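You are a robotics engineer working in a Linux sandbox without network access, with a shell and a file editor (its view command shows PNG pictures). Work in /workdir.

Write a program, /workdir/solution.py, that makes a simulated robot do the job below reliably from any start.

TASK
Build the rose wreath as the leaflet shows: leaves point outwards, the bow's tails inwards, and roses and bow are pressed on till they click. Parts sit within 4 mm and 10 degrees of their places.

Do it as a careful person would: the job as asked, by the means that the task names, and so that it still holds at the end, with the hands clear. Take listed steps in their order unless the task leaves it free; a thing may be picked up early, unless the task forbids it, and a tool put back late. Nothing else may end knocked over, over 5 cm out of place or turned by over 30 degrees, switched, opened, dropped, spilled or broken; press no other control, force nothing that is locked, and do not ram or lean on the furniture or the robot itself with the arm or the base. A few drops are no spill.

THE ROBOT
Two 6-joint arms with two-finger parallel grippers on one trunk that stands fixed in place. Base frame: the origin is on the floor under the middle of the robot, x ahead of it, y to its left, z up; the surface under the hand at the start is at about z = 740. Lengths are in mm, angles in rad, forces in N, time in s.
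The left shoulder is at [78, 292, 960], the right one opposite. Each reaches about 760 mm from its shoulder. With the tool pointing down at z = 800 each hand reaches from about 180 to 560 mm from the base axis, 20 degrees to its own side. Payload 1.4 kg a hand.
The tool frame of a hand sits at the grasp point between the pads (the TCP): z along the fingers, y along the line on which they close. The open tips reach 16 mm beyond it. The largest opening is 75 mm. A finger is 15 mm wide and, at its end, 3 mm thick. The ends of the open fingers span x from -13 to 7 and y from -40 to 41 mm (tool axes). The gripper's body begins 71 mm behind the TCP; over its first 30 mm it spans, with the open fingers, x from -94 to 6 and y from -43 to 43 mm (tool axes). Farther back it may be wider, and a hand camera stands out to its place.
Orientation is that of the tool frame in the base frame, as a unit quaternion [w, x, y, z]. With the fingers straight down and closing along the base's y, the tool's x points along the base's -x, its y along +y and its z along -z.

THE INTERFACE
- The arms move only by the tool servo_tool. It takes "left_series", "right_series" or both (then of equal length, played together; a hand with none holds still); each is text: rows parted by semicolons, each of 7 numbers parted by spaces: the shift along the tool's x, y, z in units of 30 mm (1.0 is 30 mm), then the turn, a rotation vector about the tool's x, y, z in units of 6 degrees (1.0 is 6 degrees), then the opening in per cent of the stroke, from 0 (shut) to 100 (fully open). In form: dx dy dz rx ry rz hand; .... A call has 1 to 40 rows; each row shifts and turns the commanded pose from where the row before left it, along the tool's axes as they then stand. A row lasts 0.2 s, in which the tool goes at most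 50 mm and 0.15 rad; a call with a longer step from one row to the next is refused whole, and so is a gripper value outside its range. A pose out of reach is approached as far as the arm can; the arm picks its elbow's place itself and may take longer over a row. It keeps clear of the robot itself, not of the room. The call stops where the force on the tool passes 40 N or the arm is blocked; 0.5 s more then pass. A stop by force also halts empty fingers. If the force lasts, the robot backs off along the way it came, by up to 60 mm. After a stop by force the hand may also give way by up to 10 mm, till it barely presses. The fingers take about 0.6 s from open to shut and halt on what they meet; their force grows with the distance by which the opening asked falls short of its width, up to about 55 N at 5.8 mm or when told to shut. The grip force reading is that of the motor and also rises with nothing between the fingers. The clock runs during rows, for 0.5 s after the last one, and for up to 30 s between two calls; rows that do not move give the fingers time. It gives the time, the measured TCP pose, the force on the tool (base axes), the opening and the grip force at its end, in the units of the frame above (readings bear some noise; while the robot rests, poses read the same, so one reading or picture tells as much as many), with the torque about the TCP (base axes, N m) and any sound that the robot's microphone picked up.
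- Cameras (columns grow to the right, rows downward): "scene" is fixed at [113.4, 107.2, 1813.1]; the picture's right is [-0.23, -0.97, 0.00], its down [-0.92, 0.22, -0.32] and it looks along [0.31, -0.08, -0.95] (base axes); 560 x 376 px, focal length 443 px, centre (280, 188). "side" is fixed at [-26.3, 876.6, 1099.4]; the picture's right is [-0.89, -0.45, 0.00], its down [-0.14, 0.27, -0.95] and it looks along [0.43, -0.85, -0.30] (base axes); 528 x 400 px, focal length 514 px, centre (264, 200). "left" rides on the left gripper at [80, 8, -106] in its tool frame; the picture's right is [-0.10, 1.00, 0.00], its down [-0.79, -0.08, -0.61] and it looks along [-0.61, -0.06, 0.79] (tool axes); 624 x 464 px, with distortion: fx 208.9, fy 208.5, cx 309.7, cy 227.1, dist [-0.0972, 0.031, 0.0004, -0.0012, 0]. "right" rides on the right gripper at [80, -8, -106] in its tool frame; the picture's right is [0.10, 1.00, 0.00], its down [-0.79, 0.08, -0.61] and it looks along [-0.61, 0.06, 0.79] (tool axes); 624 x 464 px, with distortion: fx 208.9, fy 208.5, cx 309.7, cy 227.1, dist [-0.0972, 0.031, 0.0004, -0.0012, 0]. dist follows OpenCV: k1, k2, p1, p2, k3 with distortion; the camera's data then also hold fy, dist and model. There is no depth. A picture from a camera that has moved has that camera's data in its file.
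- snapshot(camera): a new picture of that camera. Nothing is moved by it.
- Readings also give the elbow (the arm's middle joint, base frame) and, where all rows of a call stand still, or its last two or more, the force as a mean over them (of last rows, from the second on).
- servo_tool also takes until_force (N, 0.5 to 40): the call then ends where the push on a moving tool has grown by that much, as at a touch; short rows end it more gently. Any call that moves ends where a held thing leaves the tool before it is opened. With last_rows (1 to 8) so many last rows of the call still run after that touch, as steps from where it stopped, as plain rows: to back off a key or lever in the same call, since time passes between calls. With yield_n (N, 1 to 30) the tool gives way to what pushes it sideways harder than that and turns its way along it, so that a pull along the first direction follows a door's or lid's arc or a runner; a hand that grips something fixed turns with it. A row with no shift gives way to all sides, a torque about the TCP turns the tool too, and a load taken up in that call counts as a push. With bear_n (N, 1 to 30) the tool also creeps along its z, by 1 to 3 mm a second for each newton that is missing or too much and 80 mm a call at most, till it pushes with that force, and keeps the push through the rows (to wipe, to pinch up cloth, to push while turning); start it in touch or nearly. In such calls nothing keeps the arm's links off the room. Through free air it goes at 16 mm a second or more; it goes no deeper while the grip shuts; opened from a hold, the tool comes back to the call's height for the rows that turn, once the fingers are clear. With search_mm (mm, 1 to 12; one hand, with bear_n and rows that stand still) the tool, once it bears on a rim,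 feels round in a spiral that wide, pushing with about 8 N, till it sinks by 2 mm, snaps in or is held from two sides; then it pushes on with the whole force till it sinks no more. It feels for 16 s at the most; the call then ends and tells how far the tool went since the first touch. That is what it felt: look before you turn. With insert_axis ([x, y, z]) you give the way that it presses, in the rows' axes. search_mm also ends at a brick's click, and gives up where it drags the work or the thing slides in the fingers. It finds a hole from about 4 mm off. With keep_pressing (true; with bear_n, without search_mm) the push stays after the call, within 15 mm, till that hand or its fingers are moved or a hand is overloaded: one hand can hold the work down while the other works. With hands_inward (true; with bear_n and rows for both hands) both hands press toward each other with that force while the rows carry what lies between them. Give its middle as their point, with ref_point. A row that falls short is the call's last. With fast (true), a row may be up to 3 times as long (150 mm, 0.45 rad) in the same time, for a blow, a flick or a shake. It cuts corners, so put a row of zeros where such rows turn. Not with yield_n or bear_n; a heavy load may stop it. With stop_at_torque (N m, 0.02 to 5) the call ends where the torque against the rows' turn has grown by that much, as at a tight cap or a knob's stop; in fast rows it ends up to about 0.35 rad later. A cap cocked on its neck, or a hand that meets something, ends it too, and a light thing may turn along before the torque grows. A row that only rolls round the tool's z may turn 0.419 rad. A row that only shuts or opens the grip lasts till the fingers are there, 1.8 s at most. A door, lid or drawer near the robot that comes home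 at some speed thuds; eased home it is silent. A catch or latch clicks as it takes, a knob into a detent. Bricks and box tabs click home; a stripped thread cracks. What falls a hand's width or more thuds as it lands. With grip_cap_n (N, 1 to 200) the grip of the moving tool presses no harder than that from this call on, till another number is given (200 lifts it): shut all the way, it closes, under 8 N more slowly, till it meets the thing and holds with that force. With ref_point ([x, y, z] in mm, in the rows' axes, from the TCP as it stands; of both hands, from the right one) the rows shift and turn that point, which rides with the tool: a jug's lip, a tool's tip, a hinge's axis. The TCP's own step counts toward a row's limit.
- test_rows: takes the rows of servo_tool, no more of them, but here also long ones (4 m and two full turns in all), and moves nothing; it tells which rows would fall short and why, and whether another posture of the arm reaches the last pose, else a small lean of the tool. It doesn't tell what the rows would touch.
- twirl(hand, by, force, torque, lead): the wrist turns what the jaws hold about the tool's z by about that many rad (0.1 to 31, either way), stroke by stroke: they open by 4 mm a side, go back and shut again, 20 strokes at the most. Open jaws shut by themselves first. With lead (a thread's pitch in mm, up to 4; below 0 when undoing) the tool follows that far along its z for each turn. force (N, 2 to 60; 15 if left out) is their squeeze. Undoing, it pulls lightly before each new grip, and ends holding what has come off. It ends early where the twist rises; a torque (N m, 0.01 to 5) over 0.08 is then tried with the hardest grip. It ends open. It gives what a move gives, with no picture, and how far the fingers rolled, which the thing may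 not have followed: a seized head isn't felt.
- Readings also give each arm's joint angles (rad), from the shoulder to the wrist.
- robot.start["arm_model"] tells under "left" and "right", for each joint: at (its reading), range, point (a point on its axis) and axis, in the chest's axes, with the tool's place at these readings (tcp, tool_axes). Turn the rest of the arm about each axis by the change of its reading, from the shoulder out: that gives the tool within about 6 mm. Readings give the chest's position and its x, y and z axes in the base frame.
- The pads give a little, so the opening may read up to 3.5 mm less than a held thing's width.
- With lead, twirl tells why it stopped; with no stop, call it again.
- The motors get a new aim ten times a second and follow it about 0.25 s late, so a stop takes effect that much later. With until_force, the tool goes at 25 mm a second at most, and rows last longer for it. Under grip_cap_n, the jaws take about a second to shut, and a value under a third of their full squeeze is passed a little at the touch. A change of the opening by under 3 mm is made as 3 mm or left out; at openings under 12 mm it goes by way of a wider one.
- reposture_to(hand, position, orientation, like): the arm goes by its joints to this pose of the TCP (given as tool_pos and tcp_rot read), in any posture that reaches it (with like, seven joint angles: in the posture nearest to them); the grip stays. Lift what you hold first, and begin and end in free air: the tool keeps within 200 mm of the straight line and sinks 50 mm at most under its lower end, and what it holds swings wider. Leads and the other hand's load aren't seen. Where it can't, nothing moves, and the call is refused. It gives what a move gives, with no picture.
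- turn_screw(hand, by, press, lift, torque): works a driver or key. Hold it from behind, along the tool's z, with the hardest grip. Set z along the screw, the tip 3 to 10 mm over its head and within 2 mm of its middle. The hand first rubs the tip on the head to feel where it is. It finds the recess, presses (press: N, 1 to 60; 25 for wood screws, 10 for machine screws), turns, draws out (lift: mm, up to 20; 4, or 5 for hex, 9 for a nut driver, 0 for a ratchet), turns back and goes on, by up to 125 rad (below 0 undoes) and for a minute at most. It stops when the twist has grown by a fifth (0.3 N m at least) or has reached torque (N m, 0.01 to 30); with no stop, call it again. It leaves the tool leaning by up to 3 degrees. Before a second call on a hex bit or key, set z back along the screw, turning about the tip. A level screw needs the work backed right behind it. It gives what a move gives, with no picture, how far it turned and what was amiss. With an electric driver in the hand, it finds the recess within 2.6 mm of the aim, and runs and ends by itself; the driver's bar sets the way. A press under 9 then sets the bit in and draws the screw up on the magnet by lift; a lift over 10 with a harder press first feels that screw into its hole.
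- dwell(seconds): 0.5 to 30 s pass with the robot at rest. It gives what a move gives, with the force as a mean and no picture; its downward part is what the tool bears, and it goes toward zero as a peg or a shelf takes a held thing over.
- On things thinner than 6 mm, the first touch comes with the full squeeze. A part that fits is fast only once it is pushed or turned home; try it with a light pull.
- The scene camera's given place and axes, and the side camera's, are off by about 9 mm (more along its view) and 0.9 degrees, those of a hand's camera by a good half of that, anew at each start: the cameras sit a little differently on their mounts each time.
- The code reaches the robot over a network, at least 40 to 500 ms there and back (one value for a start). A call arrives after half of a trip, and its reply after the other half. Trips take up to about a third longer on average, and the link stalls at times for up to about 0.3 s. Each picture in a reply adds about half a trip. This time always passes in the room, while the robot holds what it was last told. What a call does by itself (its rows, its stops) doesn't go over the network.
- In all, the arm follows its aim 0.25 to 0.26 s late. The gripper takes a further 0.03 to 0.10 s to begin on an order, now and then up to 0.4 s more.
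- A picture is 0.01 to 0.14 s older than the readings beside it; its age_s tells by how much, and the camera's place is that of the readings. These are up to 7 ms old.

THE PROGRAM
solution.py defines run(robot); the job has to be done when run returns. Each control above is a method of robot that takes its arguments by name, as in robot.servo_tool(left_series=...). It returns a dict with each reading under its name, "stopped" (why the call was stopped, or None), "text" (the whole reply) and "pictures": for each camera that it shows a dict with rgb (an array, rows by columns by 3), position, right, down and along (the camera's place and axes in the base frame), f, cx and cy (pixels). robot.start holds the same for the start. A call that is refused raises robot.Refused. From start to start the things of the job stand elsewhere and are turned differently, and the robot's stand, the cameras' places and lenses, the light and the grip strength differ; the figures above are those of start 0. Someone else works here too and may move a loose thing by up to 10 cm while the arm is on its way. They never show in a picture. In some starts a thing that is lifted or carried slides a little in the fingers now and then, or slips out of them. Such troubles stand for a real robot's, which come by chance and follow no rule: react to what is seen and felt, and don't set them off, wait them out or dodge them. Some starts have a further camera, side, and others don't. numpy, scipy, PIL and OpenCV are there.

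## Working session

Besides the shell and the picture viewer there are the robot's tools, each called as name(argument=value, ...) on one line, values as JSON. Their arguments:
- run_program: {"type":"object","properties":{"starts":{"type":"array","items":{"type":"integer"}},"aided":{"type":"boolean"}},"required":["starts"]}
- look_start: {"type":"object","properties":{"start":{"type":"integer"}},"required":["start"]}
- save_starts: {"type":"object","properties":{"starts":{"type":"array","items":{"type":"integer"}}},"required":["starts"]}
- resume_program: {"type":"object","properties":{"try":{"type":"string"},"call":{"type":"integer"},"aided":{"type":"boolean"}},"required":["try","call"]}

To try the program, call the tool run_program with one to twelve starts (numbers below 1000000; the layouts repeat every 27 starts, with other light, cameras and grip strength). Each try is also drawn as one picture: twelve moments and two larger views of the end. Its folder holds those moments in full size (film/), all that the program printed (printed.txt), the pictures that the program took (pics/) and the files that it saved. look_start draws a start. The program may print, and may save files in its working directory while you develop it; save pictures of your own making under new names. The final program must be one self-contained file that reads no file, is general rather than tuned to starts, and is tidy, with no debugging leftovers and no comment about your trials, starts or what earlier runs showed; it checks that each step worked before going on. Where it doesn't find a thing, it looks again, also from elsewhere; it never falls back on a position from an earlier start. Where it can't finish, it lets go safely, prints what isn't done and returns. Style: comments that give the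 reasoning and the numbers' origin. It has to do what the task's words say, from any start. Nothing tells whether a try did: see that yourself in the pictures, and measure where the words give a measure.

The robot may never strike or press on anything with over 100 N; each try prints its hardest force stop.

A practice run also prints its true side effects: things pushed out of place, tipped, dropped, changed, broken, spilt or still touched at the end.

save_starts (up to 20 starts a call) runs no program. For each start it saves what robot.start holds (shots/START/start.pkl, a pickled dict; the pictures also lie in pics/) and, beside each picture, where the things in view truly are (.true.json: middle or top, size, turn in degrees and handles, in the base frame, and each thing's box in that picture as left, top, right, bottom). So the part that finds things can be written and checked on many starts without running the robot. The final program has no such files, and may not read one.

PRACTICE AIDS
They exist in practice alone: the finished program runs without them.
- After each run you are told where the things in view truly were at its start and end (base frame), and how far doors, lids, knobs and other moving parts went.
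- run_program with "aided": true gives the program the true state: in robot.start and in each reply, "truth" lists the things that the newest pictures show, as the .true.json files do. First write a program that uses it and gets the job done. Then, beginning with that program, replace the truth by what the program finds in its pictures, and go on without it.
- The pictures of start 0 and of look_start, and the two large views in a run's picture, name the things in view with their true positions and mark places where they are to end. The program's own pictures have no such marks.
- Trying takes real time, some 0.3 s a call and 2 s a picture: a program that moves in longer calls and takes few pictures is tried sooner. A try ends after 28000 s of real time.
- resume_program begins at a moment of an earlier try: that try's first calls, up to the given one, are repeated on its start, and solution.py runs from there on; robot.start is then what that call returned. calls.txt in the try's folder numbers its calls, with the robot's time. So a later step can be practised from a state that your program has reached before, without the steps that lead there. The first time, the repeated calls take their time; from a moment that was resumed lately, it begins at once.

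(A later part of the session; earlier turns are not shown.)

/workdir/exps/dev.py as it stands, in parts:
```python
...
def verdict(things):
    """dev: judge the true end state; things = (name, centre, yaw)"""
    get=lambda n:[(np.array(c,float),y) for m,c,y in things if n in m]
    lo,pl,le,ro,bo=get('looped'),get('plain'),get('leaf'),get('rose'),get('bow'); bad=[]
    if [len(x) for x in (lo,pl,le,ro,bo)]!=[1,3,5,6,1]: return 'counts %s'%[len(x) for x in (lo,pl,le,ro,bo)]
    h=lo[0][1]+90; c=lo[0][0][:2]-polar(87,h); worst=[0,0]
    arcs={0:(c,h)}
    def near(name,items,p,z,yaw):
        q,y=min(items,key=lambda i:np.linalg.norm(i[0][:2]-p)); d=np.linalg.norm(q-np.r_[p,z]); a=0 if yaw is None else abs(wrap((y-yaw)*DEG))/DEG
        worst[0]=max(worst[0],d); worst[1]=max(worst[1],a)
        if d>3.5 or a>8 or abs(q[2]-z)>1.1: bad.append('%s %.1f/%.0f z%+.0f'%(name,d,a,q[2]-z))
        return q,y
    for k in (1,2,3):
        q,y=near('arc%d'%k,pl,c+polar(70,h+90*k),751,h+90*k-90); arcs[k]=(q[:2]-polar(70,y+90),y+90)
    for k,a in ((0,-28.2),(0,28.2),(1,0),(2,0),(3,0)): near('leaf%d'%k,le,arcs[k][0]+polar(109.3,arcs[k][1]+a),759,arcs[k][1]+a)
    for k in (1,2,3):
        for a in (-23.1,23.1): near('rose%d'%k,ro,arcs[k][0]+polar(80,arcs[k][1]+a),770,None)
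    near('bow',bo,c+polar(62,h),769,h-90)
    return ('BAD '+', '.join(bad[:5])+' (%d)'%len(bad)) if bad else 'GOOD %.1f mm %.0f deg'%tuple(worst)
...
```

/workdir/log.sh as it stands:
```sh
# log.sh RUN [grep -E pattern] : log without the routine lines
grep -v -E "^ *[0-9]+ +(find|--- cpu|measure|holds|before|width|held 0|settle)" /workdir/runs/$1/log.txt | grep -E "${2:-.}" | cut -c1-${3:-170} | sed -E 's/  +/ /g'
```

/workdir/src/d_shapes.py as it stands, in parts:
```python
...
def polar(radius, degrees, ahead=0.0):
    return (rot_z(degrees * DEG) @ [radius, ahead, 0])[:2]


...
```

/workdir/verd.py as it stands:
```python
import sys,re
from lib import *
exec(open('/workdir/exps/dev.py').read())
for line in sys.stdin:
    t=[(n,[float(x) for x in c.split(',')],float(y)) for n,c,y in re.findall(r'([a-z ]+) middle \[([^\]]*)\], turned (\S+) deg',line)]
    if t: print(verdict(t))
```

run_program(starts=[4,5,10,2,6,8,11,12,13,14,19,21], aided=true)

```text
start 4: the program ran to its end; ended at 2896 s after 1328 calls; force stops 0; side effects: none; picture: runs/056_start4/film.png
truly, at the start (base frame, mm): looped wreath arc middle [667.0, 16.0, 751.0], turned -39.0 degrees; plain wreath arc middle [656.0, 368.0, 763.0], turned -77.0 degrees; plain wreath arc middle [559.0, 295.0, 765.0], turned -82.0 degrees; plain wreath arc middle [492.0, 286.0, 765.0], turned -82.0 degrees; leaf sprig middle [488.0, 47.0, 742.0], turned -40.0 degrees; leaf sprig middle [577.0, -310.0, 759.0], turned 0.0 degrees; leaf sprig middle [738.0, -128.0, 742.0], turned -42.0 degrees; leaf sprig middle [520.0, -491.0, 742.0], turned 99.0 degrees; leaf sprig middle [601.0, -123.0, 742.0], turned 117.0 degrees; wreath rose middle [723.0, -438.0, 756.0], turned -149.0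 degrees; wreath rose middle [379.0, -382.0, 756.0], turned 110.0 degrees; wreath rose middle [502.0, -310.0, 770.0], turned -90.0 degrees; wreath rose middle [497.0, -221.0, 770.0], turned -116.0 degrees; wreath rose middle [486.0, -111.0, 756.0], turned -132.0 degrees; wreath rose middle [359.0, -187.0, 756.0], turned 6.0 degrees; satin bow middle [529.0, 152.0, 759.0], turned -61.0 degrees
truly, at the end (base frame, mm): looped wreath arc middle [523.0, -54.0, 751.0], turned -91.0 degrees; plain wreath arc middle [441.0, 19.0, 751.0], turned -1.0 degrees; plain wreath arc middle [435.0, -121.0, 751.0], turned 179.0 degrees; plain wreath arc middle [369.0, -48.0, 751.0], turned 89.0 degrees; leaf sprig middle [533.0, -104.0, 759.0], turned -29.0 degrees; leaf sprig middle [440.0, 58.0, 759.0], turned 89.0 degrees; leaf sprig middle [329.0, -49.0, 759.0], turned 179.0 degrees; leaf sprig middle [436.0, -160.0, 759.0], turned -91.0 degrees; leaf sprig middle [474.0, 227.0, 756.0], turned 0.0 degrees; wreath rose middle [723.0, -438.0, 756.0], turned -149.0 degrees; wreath rose middle [379.0, -382.0, 756.0], turned 110.0 degrees; wreath rose middle [502.0, -310.0, 770.0], turned -90.0 degrees; wreath rose middle [592.0, -262.0, 770.0], turned 110.0 degrees; wreath rose middle [449.0, -268.0, 770.0], turned 118.0 degrees; wreath rose middle [580.0, -341.0, 770.0], turned -159.0 degrees; satin bow middle [529.0, 152.0, 759.0], turned -62.0 degrees
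Setback: the right arm fell short
Setback: the right arm fell short
Setback: the leaf was not gripped well
Setback: the leaf is not where it was
Setback: no grasp for the leaf
Setback: no grasp for the leaf
Setback: the leaf may have been moved
Setback: the leaf may have been moved
Setback: the leaf may have been moved
Not done: the five leaves, the orange roses, the white roses, the bow.
BAD arc1 4.1/0 z+0, arc2 4.4/0 z+0, leaf0 101.5/56 z+0, rose1 291.0/0 z+0, rose1 293.8/0 z+0 (10)

start 5: the program ran to its end; ended at 2649 s after 1282 calls; force stops 0; side effects: none; picture: runs/056_start5/film.png
truly, at the start (base frame, mm): looped wreath arc middle [561.0, 70.0, 751.0], turned 78.0 degrees; plain wreath arc middle [588.0, 358.0, 758.0], turned -112.0 degrees; plain wreath arc middle [466.0, 374.0, 765.0], turned -106.0 degrees; plain wreath arc middle [400.0, 393.0, 765.0], turned -106.0 degrees; leaf sprig middle [294.0, 4.0, 742.0], turned 113.0 degrees; leaf sprig middle [477.0, -210.0, 759.0], turned 0.0 degrees; leaf sprig middle [577.0, -237.0, 742.0], turned -73.0 degrees; leaf sprig middle [558.0, -134.0, 749.0], turned 150.0 degrees; leaf sprig middle [681.0, -336.0, 742.0], turned 55.0 degrees; wreath rose middle [275.0, -107.0, 756.0], turned 115.0 degrees; wreath rose middle [327.0, -233.0, 770.0], turned 68.0 degrees; wreath rose middle [383.0, -152.0, 770.0], turned 85.0 degrees; wreath rose middle [385.0, -369.0, 756.0], turned 24.0 degrees; wreath rose middle [456.0, -369.0, 756.0], turned -30.0 degrees; wreath rose middle [394.0, -16.0, 756.0], turned 28.0 degrees; satin bow middle [395.0, 133.0, 754.0], turned 129.0 degrees
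truly, at the end (base frame, mm): looped wreath arc middle [318.0, 116.0, 751.0], turned 28.0 degrees; plain wreath arc middle [390.0, -23.0, 751.0], turned -152.0 degrees; plain wreath arc middle [421.0, 71.0, 751.0], turned -62.0 degrees; plain wreath arc middle [296.0, 8.0, 751.0], turned 119.0 degrees; leaf sprig middle [262.0, -12.0, 759.0], turned -151.0 degrees; leaf sprig middle [409.0, -58.0, 759.0], turned -62.0 degrees; leaf sprig middle [357.0, 149.0, 759.0], turned 90.0 degrees; leaf sprig middle [267.0, 101.0, 759.0], turned 146.0 degrees; leaf sprig middle [455.0, 91.0, 759.0], turned 28.0 degrees; wreath rose middle [438.0, 46.0, 770.0], turned -13.0 degrees; wreath rose middle [365.0, -41.0, 770.0], turned -76.0 degrees; wreath rose middle [278.0, 32.0, 770.0], turned -150.0 degrees; wreath rose middle [421.0, -12.0, 770.0], turned -120.0 degrees; wreath rose middle [308.0, -23.0, 770.0], turned 64.0 degrees; wreath rose middle [409.0, 101.0, 770.0], turned 62.0 degrees; satin bow middle [329.0, 94.0, 769.0], turned 29.0 degrees
Setback: stopped in row 11 (left hand): the held thing left the tool; the commanded pose is now the measured one
Setback: the plain arc is not where it was
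Setback: the leaf may have been moved
Setback: no grasp for the leaf
Setback: no grasp for the leaf
Setback: the right arm fell short
The wreath is built.
GOOD 2.3 mm 1 deg

start 10: the program ran to its end; ended at 1652 s after 867 calls; force stops 0; side effects: none; picture: runs/056_start10/film.png
truly, at the start (base frame, mm): looped wreath arc middle [533.0, 77.0, 751.0], turned -139.0 degrees; plain wreath arc middle [465.0, 343.0, 765.0], turned -87.0 degrees; plain wreath arc middle [397.0, 339.0, 765.0], turned -87.0 degrees; plain wreath arc middle [329.0, 336.0, 765.0], turned -87.0 degrees; leaf sprig middle [354.0, -381.0, 742.0], turned 138.0 degrees; leaf sprig middle [427.0, -210.0, 759.0], turned 0.0 degrees; leaf sprig middle [218.0, -169.0, 750.0], turned -8.0 degrees; leaf sprig middle [578.0, -121.0, 742.0], turned -54.0 degrees; leaf sprig middle [227.0, -258.0, 750.0], turned 64.0 degrees; wreath rose middle [273.0, -25.0, 756.0], turned 63.0 degrees; wreath rose middle [204.0, -85.0, 756.0], turned -3.0 degrees; wreath rose middle [329.0, -216.0, 770.0], turned 93.0 degrees; wreath rose middle [572.0, -275.0, 756.0], turned 48.0 degrees; wreath rose middle [381.0, -71.0, 756.0], turned 129.0 degrees; wreath rose middle [483.0, -63.0, 756.0], turned 46.0 degrees; satin bow middle [535.0, 220.0, 754.0], turned 140.0 degrees
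truly, at the end (base frame, mm): looped wreath arc middle [434.0, 30.0, 751.0], turned -94.0 degrees; plain wreath arc middle [353.0, 105.0, 751.0], turned -2.0 degrees; plain wreath arc middle [342.0, -33.0, 751.0], turned 178.0 degrees; plain wreath arc middle [278.0, 41.0, 751.0], turned 86.0 degrees; leaf sprig middle [238.0, 42.0, 759.0], turned 176.0 degrees; leaf sprig middle [353.0, 145.0, 759.0], turned 88.0 degrees; leaf sprig middle [571.0, -106.0, 750.0], turned -172.0 degrees; leaf sprig middle [440.0, -20.0, 759.0], turned -32.0 degrees; leaf sprig middle [227.0, -258.0, 750.0], turned 64.0 degrees; wreath rose middle [293.0, -155.0, 770.0], turned 39.0 degrees; wreath rose middle [204.0, -85.0, 756.0], turned -3.0 degrees; wreath rose middle [331.0, -216.0, 770.0], turned 93.0 degrees; wreath rose middle [572.0, -275.0, 756.0], turned 48.0 degrees; wreath rose middle [393.0, -154.0, 770.0], turned -32.0 degrees; wreath rose middle [483.0, -63.0, 756.0], turned 46.0 degrees; satin bow middle [535.0, 220.0, 754.0], turned 140.0 degrees
Setback: the right arm fell short
Setback: the right arm fell short
Setback: the leaf may have been moved
Setback: the leaf may have been moved
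Setback: the leaf may have been moved
Setback: the leaf may have been moved
Setback: the leaf may have been moved
Setback: the leaf may have been moved
Not done: the five leaves, the orange roses, the white roses, the bow.
BAD leaf0 101.1/56 z+0, leaf3 112.3/60 z+0, rose1 197.4/0 z-14, rose1 228.0/0 z-14, rose2 174.1/0 z-14 (9)

start 2: the program ran to its end; ended at 2059 s after 1166 calls; force stops 0; side effects: none; picture: runs/056_start2/film.png
truly, at the start (base frame, mm): looped wreath arc middle [635.0, 62.0, 751.0], turned -83.0 degrees; plain wreath arc middle [619.0, 278.0, 761.0], turned 165.0 degrees; plain wreath arc middle [511.0, 369.0, 765.0], turned -107.0 degrees; plain wreath arc middle [446.0, 389.0, 765.0], turned -107.0 degrees; leaf sprig middle [531.0, -84.0, 750.0], turned -19.0 degrees; leaf sprig middle [527.0, -210.0, 759.0], turned 0.0 degrees; leaf sprig middle [627.0, -289.0, 749.0], turned 174.0 degrees; leaf sprig middle [419.0, 24.0, 742.0], turned 21.0 degrees; leaf sprig middle [370.0, -422.0, 742.0], turned -47.0 degrees; wreath rose middle [345.0, 38.0, 756.0], turned 169.0 degrees; wreath rose middle [487.0, -389.0, 756.0], turned -154.0 degrees; wreath rose middle [417.0, -232.0, 770.0], turned 45.0 degrees; wreath rose middle [438.0, -57.0, 756.0], turned 116.0 degrees; wreath rose middle [594.0, -141.0, 770.0], turned -160.0 degrees; wreath rose middle [587.0, -360.0, 756.0], turned 18.0 degrees; satin bow middle [325.0, 399.0, 756.0], turned -9.0 degrees
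truly, at the end (base frame, mm): looped wreath arc middle [466.0, 28.0, 751.0], turned -88.0 degrees; plain wreath arc middle [310.0, 24.0, 751.0], turned 92.0 degrees; plain wreath arc middle [379.0, 95.0, 751.0], turned 3.0 degrees; plain wreath arc middle [381.0, -44.0, 751.0], turned -178.0 degrees; leaf sprig middle [271.0, 22.0, 759.0], turned -178.0 degrees; leaf sprig middle [376.0, 134.0, 759.0], turned 93.0 degrees; leaf sprig middle [383.0, -84.0, 759.0], turned -88.0 degrees; leaf sprig middle [474.0, 81.0, 759.0], turned 30.0 degrees; leaf sprig middle [478.0, -22.0, 759.0], turned -26.0 degrees; wreath rose middle [409.0, 101.0, 770.0], turned 55.0 degrees; wreath rose middle [351.0, -50.0, 770.0], turned -70.0 degrees; wreath rose middle [306.0, 54.0, 770.0], turned -21.0 degrees; wreath rose middle [346.0, 98.0, 770.0], turned 7.0 degrees; wreath rose middle [307.0, -9.0, 770.0], turned -37.0 degrees; wreath rose middle [413.0, -47.0, 770.0], turned 86.0 degrees; satin bow middle [441.0, 28.0, 769.0], turned -87.0 degrees
The wreath is built.
GOOD 2.4 mm 1 deg

start 6: the program ran to its end; ended at 2431 s after 1219 calls; force stops 0; side effects: none; picture: runs/056_start6/film.png
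truly, at the start (base frame, mm): looped wreath arc middle [634.0, 131.0, 751.0], turned -122.0 degrees; plain wreath arc middle [374.0, 241.0, 751.0], turned -6.0 degrees; plain wreath arc middle [512.0, 431.0, 765.0], turned -106.0 degrees; plain wreath arc middle [446.0, 450.0, 765.0], turned -106.0 degrees; leaf sprig middle [492.0, -19.0, 742.0], turned 13.0 degrees; leaf sprig middle [527.0, -160.0, 759.0], turned 0.0 degrees; leaf sprig middle [347.0, -5.0, 742.0], turned 40.0 degrees; leaf sprig middle [672.0, -19.0, 742.0], turned 39.0 degrees; leaf sprig middle [408.0, -364.0, 742.0], turned -106.0 degrees; wreath rose middle [329.0, 111.0, 756.0], turned -63.0 degrees; wreath rose middle [455.0, -230.0, 770.0], turned -26.0 degrees; wreath rose middle [452.0, -160.0, 770.0], turned -90.0 degrees; wreath rose middle [317.0, -149.0, 756.0], turned -137.0 degrees; wreath rose middle [521.0, -243.0, 770.0], turned 177.0 degrees; wreath rose middle [482.0, 44.0, 756.0], turned 27.0 degrees; satin bow middle [345.0, 529.0, 756.0], turned 70.0 degrees
truly, at the end (base frame, mm): looped wreath arc middle [298.0, 85.0, 751.0], turned 109.0 degrees; plain wreath arc middle [447.0, 133.0, 751.0], turned -70.0 degrees; plain wreath arc middle [359.0, 177.0, 751.0], turned 19.0 degrees; plain wreath arc middle [403.0, 45.0, 751.0], turned -161.0 degrees; leaf sprig middle [344.0, 214.0, 759.0], turned 109.0 degrees; leaf sprig middle [272.0, 128.0, 759.0], turned 171.0 degrees; leaf sprig middle [306.0, 32.0, 759.0], turned -133.0 degrees; leaf sprig middle [484.0, 148.0, 759.0], turned 20.0 degrees; leaf sprig middle [417.0, 8.0, 759.0], turned -71.0 degrees; wreath rose middle [386.0, 191.0, 770.0], turned -85.0 degrees; wreath rose middle [376.0, 31.0, 770.0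], turned 12.0 degrees; wreath rose middle [461.0, 107.0, 770.0], turned 44.0 degrees; wreath rose middle [327.0, 171.0, 770.0], turned 137.0 degrees; wreath rose middle [435.0, 52.0, 770.0], turned 160.0 degrees; wreath rose middle [440.0, 166.0, 770.0], turned 142.0 degrees; satin bow middle [322.0, 92.0, 769.0], turned 110.0 degrees
Setback: the right arm fell short
The wreath is built.
GOOD 3.2 mm 1 deg

start 8: the program ran to its end; ended at 2222 s after 1212 calls; force stops 0; side effects: none; picture: runs/056_start8/film.png
truly, at the start (base frame, mm): looped wreath arc middle [470.0, -4.0, 751.0], turned 177.0 degrees; plain wreath arc middle [541.0, 208.0, 760.0], turned 134.0 degrees; plain wreath arc middle [414.0, 211.0, 765.0], turned -86.0 degrees; plain wreath arc middle [326.0, 222.0, 765.0], turned 93.0 degrees; leaf sprig middle [262.0, 2.0, 742.0], turned -77.0 degrees; leaf sprig middle [445.0, -306.0, 759.0], turned -2.0 degrees; leaf sprig middle [227.0, -278.0, 742.0], turned 87.0 degrees; leaf sprig middle [468.0, -549.0, 742.0], turned -49.0 degrees; leaf sprig middle [281.0, -480.0, 742.0], turned -71.0 degrees; wreath rose middle [277.0, -164.0, 756.0], turned -37.0 degrees; wreath rose middle [398.0, -114.0, 756.0], turned 100.0 degrees; wreath rose middle [374.0, -270.0, 770.0], turned -29.0 degrees; wreath rose middle [319.0, -93.0, 756.0], turned -11.0 degrees; wreath rose middle [546.0, -209.0, 760.0], turned -91.0 degrees; wreath rose middle [597.0, -396.0, 756.0], turned 62.0 degrees; satin bow middle [228.0, 189.0, 755.0], turned -20.0 degrees
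truly, at the end (base frame, mm): looped wreath arc middle [316.0, -80.0, 751.0], turned 136.0 degrees; plain wreath arc middle [327.0, 31.0, 751.0], turned 46.0 degrees; plain wreath arc middle [425.0, 31.0, 751.0], turned -43.0 degrees; plain wreath arc middle [426.0, -68.0, 751.0], turned -134.0 degrees; leaf sprig middle [451.0, 60.0, 759.0], turned 47.0 degrees; leaf sprig middle [273.0, -52.0, 759.0], turned -162.0 degrees; leaf sprig middle [347.0, -123.0, 759.0], turned -106.0 degrees; leaf sprig middle [298.0, 57.0, 759.0], turned 136.0 degrees; leaf sprig middle [455.0, -95.0, 759.0], turned -44.0 degrees; wreath rose middle [450.0, 13.0, 770.0], turned -69.0 degrees; wreath rose middle [345.0, 55.0, 770.0], turned 132.0 degrees; wreath rose middle [408.0, -92.0, 770.0], turned -92.0 degrees; wreath rose middle [404.0, 56.0, 770.0], turned 152.0 degrees; wreath rose middle [451.0, -48.0, 770.0], turned 86.0 degrees; wreath rose middle [301.0, 10.0, 770.0], turned 148.0 degrees; satin bow middle [334.0, -63.0, 769.0], turned 137.0 degrees
The wreath is built.
GOOD 2.1 mm 1 deg

start 11: the program ran to its end; ended at 2316 s after 1109 calls; force stops 0; side effects: none; picture: runs/056_start11/film.png
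truly, at the start (base frame, mm): looped wreath arc middle [582.0, 32.0, 751.0], turned 94.0 degrees; plain wreath arc middle [566.0, 315.0, 765.0], turned 78.0 degrees; plain wreath arc middle [480.0, 340.0, 765.0], turned -91.0 degrees; plain wreath arc middle [412.0, 342.0, 765.0], turned -91.0 degrees; leaf sprig middle [564.0, 183.0, 742.0], turned -11.0 degrees; leaf sprig middle [490.0, -223.0, 759.0], turned -2.0 degrees; leaf sprig middle [395.0, -455.0, 742.0], turned -166.0 degrees; leaf sprig middle [322.0, -220.0, 749.0], turned 50.0 degrees; leaf sprig middle [356.0, -68.0, 742.0], turned 5.0 degrees; wreath rose middle [353.0, 0.0, 756.0], turned 130.0 degrees; wreath rose middle [276.0, -61.0, 756.0], turned 34.0 degrees; wreath rose middle [416.0, -219.0, 770.0], turned -92.0 degrees; wreath rose middle [452.0, -12.0, 756.0], turned -105.0 degrees; wreath rose middle [458.0, -299.0, 770.0], turned -2.0 degrees; wreath rose middle [584.0, -348.0, 758.0], turned -158.0 degrees; satin bow middle [301.0, 396.0, 759.0], turned -59.0 degrees
truly, at the end (base frame, mm): looped wreath arc middle [308.0, 82.0, 751.0], turned 31.0 degrees; plain wreath arc middle [290.0, -26.0, 751.0], turned 121.0 degrees; plain wreath arc middle [411.0, 43.0, 751.0], turned -59.0 degrees; plain wreath arc middle [385.0, -52.0, 751.0], turned -149.0 degrees; leaf sprig middle [444.0, 65.0, 759.0], turned 31.0 degrees; leaf sprig middle [407.0, -85.0, 759.0], turned -59.0 degrees; leaf sprig middle [257.0, 64.0, 759.0], turned 149.0 degrees; leaf sprig middle [345.0, 117.0, 759.0], turned 93.0 degrees; leaf sprig middle [257.0, -48.0, 759.0], turned -149.0 degrees; wreath rose middle [361.0, -70.0, 770.0], turned 1.0 degrees; wreath rose middle [271.0, -3.0, 770.0], turned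 -171.0 degrees; wreath rose middle [430.0, 19.0, 770.0], turned -109.0 degrees; wreath rose middle [398.0, 73.0, 770.0], turned 157.0 degrees; wreath rose middle [415.0, -38.0, 770.0], turned -62.0 degrees; wreath rose middle [303.0, -56.0, 770.0], turned 11.0 degrees; satin bow middle [319.0, 60.0, 769.0], turned 31.0 degrees
Setback: stopped in row 16 (left hand): the held thing left the tool; the commanded pose is now the measured one
Setback: the leaf is not where it was
The wreath is built.
BAD arc1 3.8/0 z+0, arc2 3.9/0 z+0 (2)

start 12: the program ran to its end; ended at 2181 s after 1292 calls; force stops 0; side effects: none; picture: runs/056_start12/film.png
truly, at the start (base frame, mm): looped wreath arc middle [617.0, -67.0, 751.0], turned 125.0 degrees; plain wreath arc middle [600.0, 117.0, 751.0], turned -175.0 degrees; plain wreath arc middle [546.0, 271.0, 765.0], turned -102.0 degrees; plain wreath arc middle [480.0, 285.0, 765.0], turned -102.0 degrees; leaf sprig middle [482.0, -10.0, 742.0], turned -19.0 degrees; leaf sprig middle [577.0, -310.0, 759.0], turned 0.0 degrees; leaf sprig middle [610.0, -471.0, 742.0], turned 176.0 degrees; leaf sprig middle [429.0, -102.0, 742.0], turned -17.0 degrees; leaf sprig middle [388.0, -516.0, 742.0], turned -118.0 degrees; wreath rose middle [468.0, -482.0, 756.0], turned -101.0 degrees; wreath rose middle [367.0, -258.0, 756.0], turned 119.0 degrees; wreath rose middle [502.0, -310.0, 770.0], turned -90.0 degrees; wreath rose middle [545.0, -460.0, 756.0], turned 172.0 degrees; wreath rose middle [730.0, -249.0, 756.0], turned -156.0 degrees; wreath rose middle [691.0, -396.0, 756.0], turned 93.0 degrees; satin bow middle [437.0, 146.0, 754.0], turned -50.0 degrees
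truly, at the end (base frame, mm): looped wreath arc middle [360.0, -86.0, 751.0], turned 102.0 degrees; plain wreath arc middle [512.0, -56.0, 751.0], turned -78.0 degrees; plain wreath arc middle [457.0, -138.0, 751.0], turned -168.0 degrees; plain wreath arc middle [431.0, -1.0, 751.0], turned 12.0 degrees; leaf sprig middle [421.0, 37.0, 759.0], turned 102.0 degrees; leaf sprig middle [550.0, -47.0, 759.0], turned 12.0 degrees; leaf sprig middle [467.0, -176.0, 759.0], turned -78.0 degrees; leaf sprig middle [361.0, -140.0, 759.0], turned -140.0 degrees; leaf sprig middle [340.0, -39.0, 759.0], turned 164.0 degrees; wreath rose middle [429.0, -148.0, 770.0], turned -42.0 degrees; wreath rose middle [522.0, -85.0, 770.0], turned 171.0 degrees; wreath rose middle [459.0, 9.0, 770.0], turned 17.0 degrees; wreath rose middle [490.0, -135.0, 770.0], turned -61.0 degrees; wreath rose middle [509.0, -24.0, 770.0], turned 56.0 degrees; wreath rose middle [398.0, -4.0, 770.0], turned 133.0 degrees; satin bow middle [385.0, -82.0, 769.0], turned 102.0 degrees
The wreath is built.
GOOD 3.1 mm 0 deg

start 13: the program ran to its end; ended at 2692 s after 1412 calls; force stops 0; side effects: none; picture: runs/056_start13/film.png
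truly, at the start (base frame, mm): looped wreath arc middle [686.0, -23.0, 751.0], turned -119.0 degrees; plain wreath arc middle [670.0, 271.0, 760.0], turned -99.0 degrees; plain wreath arc middle [556.0, 251.0, 765.0], turned -85.0 degrees; plain wreath arc middle [488.0, 245.0, 765.0], turned -85.0 degrees; leaf sprig middle [395.0, -339.0, 749.0], turned -8.0 degrees; leaf sprig middle [577.0, -260.0, 759.0], turned 0.0 degrees; leaf sprig middle [631.0, -452.0, 742.0], turned 11.0 degrees; leaf sprig middle [492.0, -41.0, 742.0], turned 109.0 degrees; leaf sprig middle [573.0, -71.0, 742.0], turned -91.0 degrees; wreath rose middle [441.0, -404.0, 756.0], turned -63.0 degrees; wreath rose middle [642.0, -233.0, 770.0], turned -8.0 degrees; wreath rose middle [496.0, -216.0, 770.0], turned 52.0 degrees; wreath rose middle [513.0, -444.0, 756.0], turned -166.0 degrees; wreath rose middle [380.0, -10.0, 756.0], turned -44.0 degrees; wreath rose middle [535.0, -357.0, 770.0], turned 105.0 degrees; satin bow middle [536.0, 94.0, 754.0], turned 73.0 degrees
truly, at the end (base frame, mm): looped wreath arc middle [510.0, -22.0, 751.0], turned -89.0 degrees; plain wreath arc middle [354.0, -24.0, 751.0], turned 90.0 degrees; plain wreath arc middle [424.0, 46.0, 751.0], turned 2.0 degrees; plain wreath arc middle [423.0, -93.0, 751.0], turned -179.0 degrees; leaf sprig middle [521.0, -72.0, 759.0], turned -27.0 degrees; leaf sprig middle [519.0, 31.0, 759.0], turned 29.0 degrees; leaf sprig middle [422.0, 86.0, 759.0], turned 92.0 degrees; leaf sprig middle [315.0, -26.0, 759.0], turned -180.0 degrees; leaf sprig middle [426.0, -133.0, 759.0], turned -89.0 degrees; wreath rose middle [394.0, -98.0, 770.0], turned 158.0 degrees; wreath rose middle [454.0, 51.0, 770.0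], turned -38.0 degrees; wreath rose middle [350.0, 6.0, 770.0], turned -56.0 degrees; wreath rose middle [350.0, -57.0, 770.0], turned 63.0 degrees; wreath rose middle [392.0, 49.0, 770.0], turned -153.0 degrees; wreath rose middle [456.0, -96.0, 770.0], turned 21.0 degrees; satin bow middle [486.0, -21.0, 769.0], turned -88.0 degrees
Setback: no grasp for the plain arc
Setback: no grasp for the plain arc
Setback: no grasp for the plain arc
Setback: no grasp for the plain arc
Setback: no grasp for the plain arc
Setback: the right arm fell short
Setback: the right arm fell short
The wreath is built.
GOOD 2.5 mm 1 deg

start 14: the program ran to its end; ended at 2020 s after 1074 calls; force stops 0; side effects: none; picture: runs/056_start14/film.png
truly, at the start (base frame, mm): looped wreath arc middle [600.0, 50.0, 751.0], turned -14.0 degrees; plain wreath arc middle [329.0, 196.0, 761.0], turned 76.0 degrees; plain wreath arc middle [479.0, 343.0, 765.0], turned -81.0 degrees; plain wreath arc middle [412.0, 333.0, 765.0], turned -81.0 degrees; leaf sprig middle [505.0, 148.0, 742.0], turned 1.0 degrees; leaf sprig middle [527.0, -260.0, 759.0], turned 0.0 degrees; leaf sprig middle [351.0, -426.0, 742.0], turned -139.0 degrees; leaf sprig middle [425.0, 112.0, 742.0], turned 73.0 degrees; leaf sprig middle [422.0, -31.0, 742.0], turned -176.0 degrees; wreath rose middle [303.0, 22.0, 756.0], turned 85.0 degrees; wreath rose middle [515.0, -92.0, 756.0], turned 158.0 degrees; wreath rose middle [452.0, -260.0, 770.0], turned -90.0 degrees; wreath rose middle [662.0, -128.0, 756.0], turned 48.0 degrees; wreath rose middle [441.0, -433.0, 756.0], turned -156.0 degrees; wreath rose middle [679.0, -286.0, 756.0], turned 44.0 degrees; satin bow middle [593.0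, 226.0, 757.0], turned 177.0 degrees
truly, at the end (base frame, mm): looped wreath arc middle [475.0, -16.0, 751.0], turned -89.0 degrees; plain wreath arc middle [319.0, -17.0, 751.0], turned 91.0 degrees; plain wreath arc middle [389.0, 53.0, 751.0], turned 2.0 degrees; plain wreath arc middle [389.0, -86.0, 751.0], turned -179.0 degrees; leaf sprig middle [386.0, 92.0, 759.0], turned 91.0 degrees; leaf sprig middle [486.0, -65.0, 759.0], turned -27.0 degrees; leaf sprig middle [484.0, 37.0, 759.0], turned 29.0 degrees; leaf sprig middle [280.0, -19.0, 759.0], turned -179.0 degrees; leaf sprig middle [391.0, -125.0, 759.0], turned -89.0 degrees; wreath rose middle [418.0, 58.0, 770.0], turned -143.0 degrees; wreath rose middle [359.0, -90.0, 770.0], turned 1.0 degrees; wreath rose middle [314.0, 13.0, 770.0], turned 86.0 degrees; wreath rose middle [356.0, 56.0, 770.0], turned 65.0 degrees; wreath rose middle [316.0, -49.0, 770.0], turned 96.0 degrees; wreath rose middle [421.0, -89.0, 770.0], turned 43.0 degrees; satin bow middle [450.0, -15.0, 769.0], turned -89.0 degrees
The wreath is built.
GOOD 2.6 mm 1 deg

start 19: the program ran to its end; ended at 2547 s after 1156 calls; force stops 0; side effects: none; picture: runs/056_start19/film.png
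truly, at the start (base frame, mm): looped wreath arc middle [586.0, -6.0, 751.0], turned -99.0 degrees; plain wreath arc middle [584.0, 383.0, 762.0], turned 87.0 degrees; plain wreath arc middle [476.0, 337.0, 765.0], turned -88.0 degrees; plain wreath arc middle [408.0, 335.0, 765.0], turned -88.0 degrees; leaf sprig middle [537.0, 134.0, 742.0], turned 4.0 degrees; leaf sprig middle [477.0, -260.0, 759.0], turned 0.0 degrees; leaf sprig middle [412.0, -462.0, 742.0], turned -172.0 degrees; leaf sprig middle [649.0, -362.0, 742.0], turned -91.0 degrees; leaf sprig middle [545.0, -437.0, 742.0], turned 137.0 degrees; wreath rose middle [628.0, -162.0, 756.0], turned -115.0 degrees; wreath rose middle [276.0, -309.0, 756.0], turned -153.0 degrees; wreath rose middle [402.0, -260.0, 770.0], turned -90.0 degrees; wreath rose middle [375.0, 46.0, 756.0], turned -178.0 degrees; wreath rose middle [393.0, -112.0, 756.0], turned 45.0 degrees; wreath rose middle [323.0, -76.0, 756.0], turned -174.0 degrees; satin bow middle [294.0, 408.0, 757.0], turned 67.0 degrees
truly, at the end (base frame, mm): looped wreath arc middle [430.0, -11.0, 751.0], turned -88.0 degrees; plain wreath arc middle [344.0, 58.0, 751.0], turned 2.0 degrees; plain wreath arc middle [344.0, -82.0, 751.0], turned -178.0 degrees; plain wreath arc middle [274.0, -14.0, 751.0], turned 91.0 degrees; leaf sprig middle [341.0, 97.0, 759.0], turned 92.0 degrees; leaf sprig middle [442.0, -61.0, 759.0], turned -26.0 degrees; leaf sprig middle [234.0, -16.0, 759.0], turned -179.0 degrees; leaf sprig middle [439.0, 42.0, 759.0], turned 30.0 degrees; leaf sprig middle [346.0, -122.0, 759.0], turned -88.0 degrees; wreath rose middle [269.0, 16.0, 770.0], turned -61.0 degrees; wreath rose middle [314.0, -88.0, 770.0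], turned -31.0 degrees; wreath rose middle [373.0, 63.0, 770.0], turned 104.0 degrees; wreath rose middle [376.0, -86.0, 770.0], turned -125.0 degrees; wreath rose middle [311.0, 60.0, 770.0], turned 14.0 degrees; wreath rose middle [270.0, -46.0, 770.0], turned 131.0 degrees; satin bow middle [405.0, -10.0, 769.0], turned -88.0 degrees
Setback: the leaf may have been moved
The wreath is built.
BAD arc1 4.0/0 z+0 (1)

start 21: the program ran to its end; ended at 2168 s after 1088 calls; force stops 0; side effects: none; picture: runs/056_start21/film.png
truly, at the start (base frame, mm): looped wreath arc middle [588.0, 218.0, 751.0], turned 136.0 degrees; plain wreath arc middle [633.0, 443.0, 760.0], turned 46.0 degrees; plain wreath arc middle [495.0, 484.0, 765.0], turned -81.0 degrees; plain wreath arc middle [428.0, 473.0, 765.0], turned -81.0 degrees; leaf sprig middle [386.0, 68.0, 742.0], turned -34.0 degrees; leaf sprig middle [527.0, -110.0, 759.0], turned 0.0 degrees; leaf sprig middle [549.0, -246.0, 750.0], turned 29.0 degrees; leaf sprig middle [570.0, 79.0, 742.0], turned -131.0 degrees; leaf sprig middle [499.0, -307.0, 742.0], turned 136.0 degrees; wreath rose middle [621.0, -290.0, 756.0], turned 99.0 degrees; wreath rose middle [358.0, -293.0, 756.0], turned -26.0 degrees; wreath rose middle [452.0, -110.0, 770.0], turned -90.0 degrees; wreath rose middle [462.0, 88.0, 756.0], turned -89.0 degrees; wreath rose middle [655.0, 71.0, 756.0], turned -115.0 degrees; wreath rose middle [302.0, -138.0, 756.0], turned 125.0 degrees; satin bow middle [398.0, 323.0, 754.0], turned 56.0 degrees
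truly, at the end (base frame, mm): looped wreath arc middle [456.0, 130.0, 751.0], turned -87.0 degrees; plain wreath arc middle [368.0, 195.0, 751.0], turned 4.0 degrees; plain wreath arc middle [371.0, 56.0, 751.0], turned -176.0 degrees; plain wreath arc middle [300.0, 122.0, 751.0], turned 92.0 degrees; leaf sprig middle [469.0, 80.0, 759.0], turned -25.0 degrees; leaf sprig middle [364.0, 234.0, 759.0], turned 94.0 degrees; leaf sprig middle [566.0, 167.0, 750.0], turned 165.0 degrees; leaf sprig middle [464.0, 183.0, 759.0], turned 31.0 degrees; leaf sprig middle [375.0, 16.0, 759.0], turned -86.0 degrees; wreath rose middle [621.0, -290.0, 756.0], turned 99.0 degrees; wreath rose middle [358.0, -293.0, 756.0], turned -26.0 degrees; wreath rose middle [452.0, -110.0, 770.0], turned -90.0 degrees; wreath rose middle [501.0, 295.0, 756.0], turned 112.0 degrees; wreath rose middle [655.0, 71.0, 756.0], turned -115.0 degrees; wreath rose middle [302.0, -138.0, 756.0], turned 125.0 degrees; satin bow middle [398.0, 323.0, 754.0], turned 56.0 degrees
Setback: stopped in row 4 (left hand): the held thing left the tool; the commanded pose is now the measured one
Setback: the leaf may have been moved
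Not done: the five leaves, the orange roses, the white roses, the bow.
BAD leaf2 153.4/88 z+0, rose1 139.5/0 z-14, rose1 192.4/0 z-14, rose2 250.2/0 z-14, rose2 229.0/0 z-14 (8)
```

```bash
cd /workdir && export OMP_NUM_THREADS=1; sort -n tmp/mem.log | tail -1; pkill -f "free -m"; cp -r src src_056; python3 - <<'E'
s=open('exps/dev.py').read()
s=s.replace("c=lo[0][0][:2]-polar(87,h)","c=lo[0][0][:2]-polar(86.7,h,-1.6)").replace("c+polar(70,h+90*k),751","c+polar(69.8,h+90*k,-1.6),751").replace("q[:2]-polar(70,y+90)","q[:2]-polar(69.8,y+90,-1.6)").replace("polar(109.3,","polar(109.2,")
open('exps/dev.py','w').write(s)
E
grep -n "def polar" -A4 src/d_shapes.py; python3 verd.py <<'E'
looped wreath arc middle [308.0, 82.0, 751.0], turned 31.0 degrees; plain wreath arc middle [290.0, -26.0, 751.0], turned 121.0 degrees; plain wreath arc middle [411.0, 43.0, 751.0], turned -59.0 degrees; plain wreath arc middle [385.0, -52.0, 751.0], turned -149.0 degrees; leaf sprig middle [444.0, 65.0, 759.0], turned 31.0 degrees; leaf sprig middle [407.0, -85.0, 759.0], turned -59.0 degrees; leaf sprig middle [257.0, 64.0, 759.0], turned 149.0 degrees; leaf sprig middle [345.0, 117.0, 759.0], turned 93.0 degrees; leaf sprig middle [257.0, -48.0, 759.0], turned -149.0 degrees; wreath rose middle [361.0, -70.0, 770.0], turned 1.0 degrees; wreath rose middle [271.0, -3.0, 770.0], turned -171.0 degrees; wreath rose middle [430.0, 19.0, 770.0], turned -109.0 degrees; wreath rose middle [398.0, 73.0, 770.0], turned 157.0 degrees; wreath rose middle [415.0, -38.0, 770.0], turned -62.0 degrees; wreath rose middle [303.0, -56.0, 770.0], turned 11.0 degrees; satin bow middle [319.0, 60.0, 769.0], turned 31.0 degrees
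looped wreath arc middle [430.0, -11.0, 751.0], turned -88.0 degrees; plain wreath arc middle [344.0, 58.0, 751.0], turned 2.0 degrees; plain wreath arc middle [344.0, -82.0, 751.0], turned -178.0 degrees; plain wreath arc middle [274.0, -14.0, 751.0], turned 91.0 degrees; leaf sprig middle [341.0, 97.0, 759.0], turned 92.0 degrees; leaf sprig middle [442.0, -61.0, 759.0], turned -26.0 degrees; leaf sprig middle [234.0, -16.0, 759.0], turned -179.0 degrees; leaf sprig middle [439.0, 42.0, 759.0], turned 30.0 degrees; leaf sprig middle [346.0, -122.0, 759.0], turned -88.0 degrees; wreath rose middle [269.0, 16.0, 770.0], turned -61.0 degrees; wreath rose middle [314.0, -88.0, 770.0], turned -31.0 degrees; wreath rose middle [373.0, 63.0, 770.0], turned 104.0 degrees; wreath rose middle [376.0, -86.0, 770.0], turned -125.0 degrees; wreath rose middle [311.0, 60.0, 770.0], turned 14.0 degrees; wreath rose middle [270.0, -46.0, 770.0], turned 131.0 degrees; satin bow middle [405.0, -10.0, 769.0], turned -88.0 degrees
E
for s in 4; do ./log.sh 056_start$s "FETCH leaf|SETBACK|plan|push|BRING|!!" 125 | awk '/FETCH leaf/{f=1} f' | tail -n +8 | cut -c1-118 | tail -62; done
```

```text
3027
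32:def polar(radius, degrees, ahead=0.0):
33-    return (rot_z(degrees * DEG) @ [radius, ahead, 0])[:2]
34-
35-
36-# All sizes were measured from close pictures of the parts.  An arc's frame is at the middle of the ring, on the
GOOD 2.0 mm 0 deg
GOOD 1.8 mm 1 deg
 818 BRING 4.1 seat None [ 586.5 -264.1 779.5] lean 21 room 0.23
 827 FETCH leaf [ 733. -127.2 741.5] tilt 33
 831 push 17.6 instead of inf right [ 762.3 -141.8 746.1] [-53.9 36.4 0. ] [ 0.8 0.2 -0.5]
 860 FETCH leaf [691.6 -99.7 741.5] tilt 33
 865 push 10.1 instead of 19.1 right [ 740.4 -110.5 745.4] [-63.3 15. 0. ] [ 0.6 0.6 -0.6]
 882 FETCH leaf [652.9 -95.2 741.7] tilt 34
 887 plan 12.8 right grip 1 cost 4.1 lean 41 room 0.13 at [ 654.4 -110.4 742.5]
 890 SETBACK the leaf may have been moved
 890 FETCH leaf [ 654.4 -110.4 742.5] tilt 34
 895 plan 13.7 right grip 1 cost 4.1 lean 42 room 0.12 at [ 655.2 -109.5 741.2]
 906 BRING 7.9 seat None [461.9 198.3 775.7] lean 44 room 0.19
 915 FETCH leaf [471.1 225.3 760.4] tilt 38
 921 plan 0.8 left grip 0 cost 0.2 lean 25 room 0.38 at [475.5 226.6 754.7]
 931 BRING 0.3 seat (2, 1) [319.6 -54.1 781.6] lean 7 room 0.28
 972 FETCH leaf [ 591.9 -143.5 754.5] tilt 166
 977 plan 29.6 left grip 2 cost 6.6 lean 51 room -0.03 at [ 591.7 -142.5 755. ]
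1003 BRING 18.9 seat None [438.5 222.4 775.5] lean 45 room 0.53
1010 FETCH leaf [465.3 227.1 768.9] tilt 79
1015 plan 14.0 left grip 3 cost 2.0 lean 49 room 0.63 at [463. 226.3 762.6]
1025 BRING 7.4 seat None [472.7 214.2 777.7] lean 58 room 0.56
1032 FETCH leaf [466.6 228.4 759.2] tilt 38
1037 plan 10.3 left grip 1 cost 2.1 lean 50 room 0.54 at [468.7 224.3 755.3]
1048 BRING 6.6 seat None [437.9 227.7 772.1] lean 49 room 0.53
1056 FETCH leaf [465.6 228. 755.4] tilt 34
1061 plan 9.5 left grip 1 cost 2.1 lean 49 room 0.52 at [467.1 228.5 755.7]
1064 SETBACK the leaf may have been moved
1064 FETCH leaf [467.1 228.5 755.7] tilt 33
1069 plan 9.5 left grip 1 cost 2.1 lean 49 room 0.52 at [467.1 228.5 755.6]
1077 BRING 5.8 seat None [436.8 227.6 772.6] lean 48 room 0.54
1084 FETCH leaf [465.9 227.6 755.6] tilt 34
1089 plan 10.3 left grip 1 cost 2.1 lean 49 room 0.52 at [466.5 226.9 755.5]
1097 BRING 6.6 seat None [437.4 227.7 771.9] lean 48 room 0.53
1104 FETCH leaf [467.9 225.8 756.3] tilt 34
1109 plan 10.3 left grip 1 cost 2.1 lean 49 room 0.54 at [470.4 226.9 755.5]
1118 BRING 6.6 seat None [436.5 227.7 772. ] lean 49 room 0.53
1126 FETCH leaf [469.1 227. 756.9] tilt 34
1131 plan 9.5 left grip 1 cost 2.1 lean 49 room 0.53 at [469.1 226.3 755.9]
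1141 BRING 6.6 seat None [437.7 227.5 772.1] lean 49 room 0.54
1149 FETCH leaf [469.1 226.6 758.9] tilt 34
1154 plan 9.5 left grip 1 cost 2.1 lean 49 room 0.55 at [473.3 226.8 755.6]
1165 BRING 5.9 seat None [437.4 227.6 772.3] lean 50 room 0.52
1172 FETCH leaf [468.5 227.5 757.3] tilt 33
1177 plan 10.3 left grip 1 cost 2.1 lean 49 room 0.53 at [469.7 227. 755.3]
1192 BRING 6.6 seat None [435.9 227.7 771.4] lean 48 room 0.53
1199 FETCH leaf [469.3 228. 755.8] tilt 34
1204 plan 10.3 left grip 1 cost 2.1 lean 49 room 0.53 at [469.5 228. 755.5]
1216 BRING 6.6 seat None [437.3 227.7 771.9] lean 47 room 0.55
1223 FETCH leaf [467.6 228.8 756.2] tilt 34
1228 plan 9.4 left grip 1 cost 2.1 lean 49 room 0.55 at [471.1 227.6 755.8]
1241 BRING 6.6 seat None [436.8 227.6 771.8] lean 49 room 0.54
1248 FETCH leaf [466.9 226.8 756. ] tilt 34
1253 plan 9.5 left grip 1 cost 2.1 lean 49 room 0.53 at [469.3 227.7 755.6]
1268 BRING 6.6 seat None [437.3 227.7 772.1] lean 47 room 0.56
1275 FETCH leaf [466.8 226.2 756.1] tilt 34
1280 plan 10.3 left grip 1 cost 2.1 lean 49 room 0.54 at [469.9 226.8 755.6]
1290 BRING 5.8 seat None [438.2 227.7 772.8] lean 49 room 0.54
1297 FETCH leaf [468.8 227.2 756.4] tilt 33
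1302 plan 9.4 left grip 1 cost 2.1 lean 49 room 0.55 at [471.7 227.6 755.7]
1310 BRING 5.8 seat None [437.8 227.7 773.1] lean 45 room 0.58
1317 FETCH leaf [466.9 227.9 755.3] tilt 34
1322 plan 9.4 left grip 1 cost 2.1 lean 49 room 0.54 at [468.8 227. 755.6]
1325 SETBACK the leaf may have been moved
```

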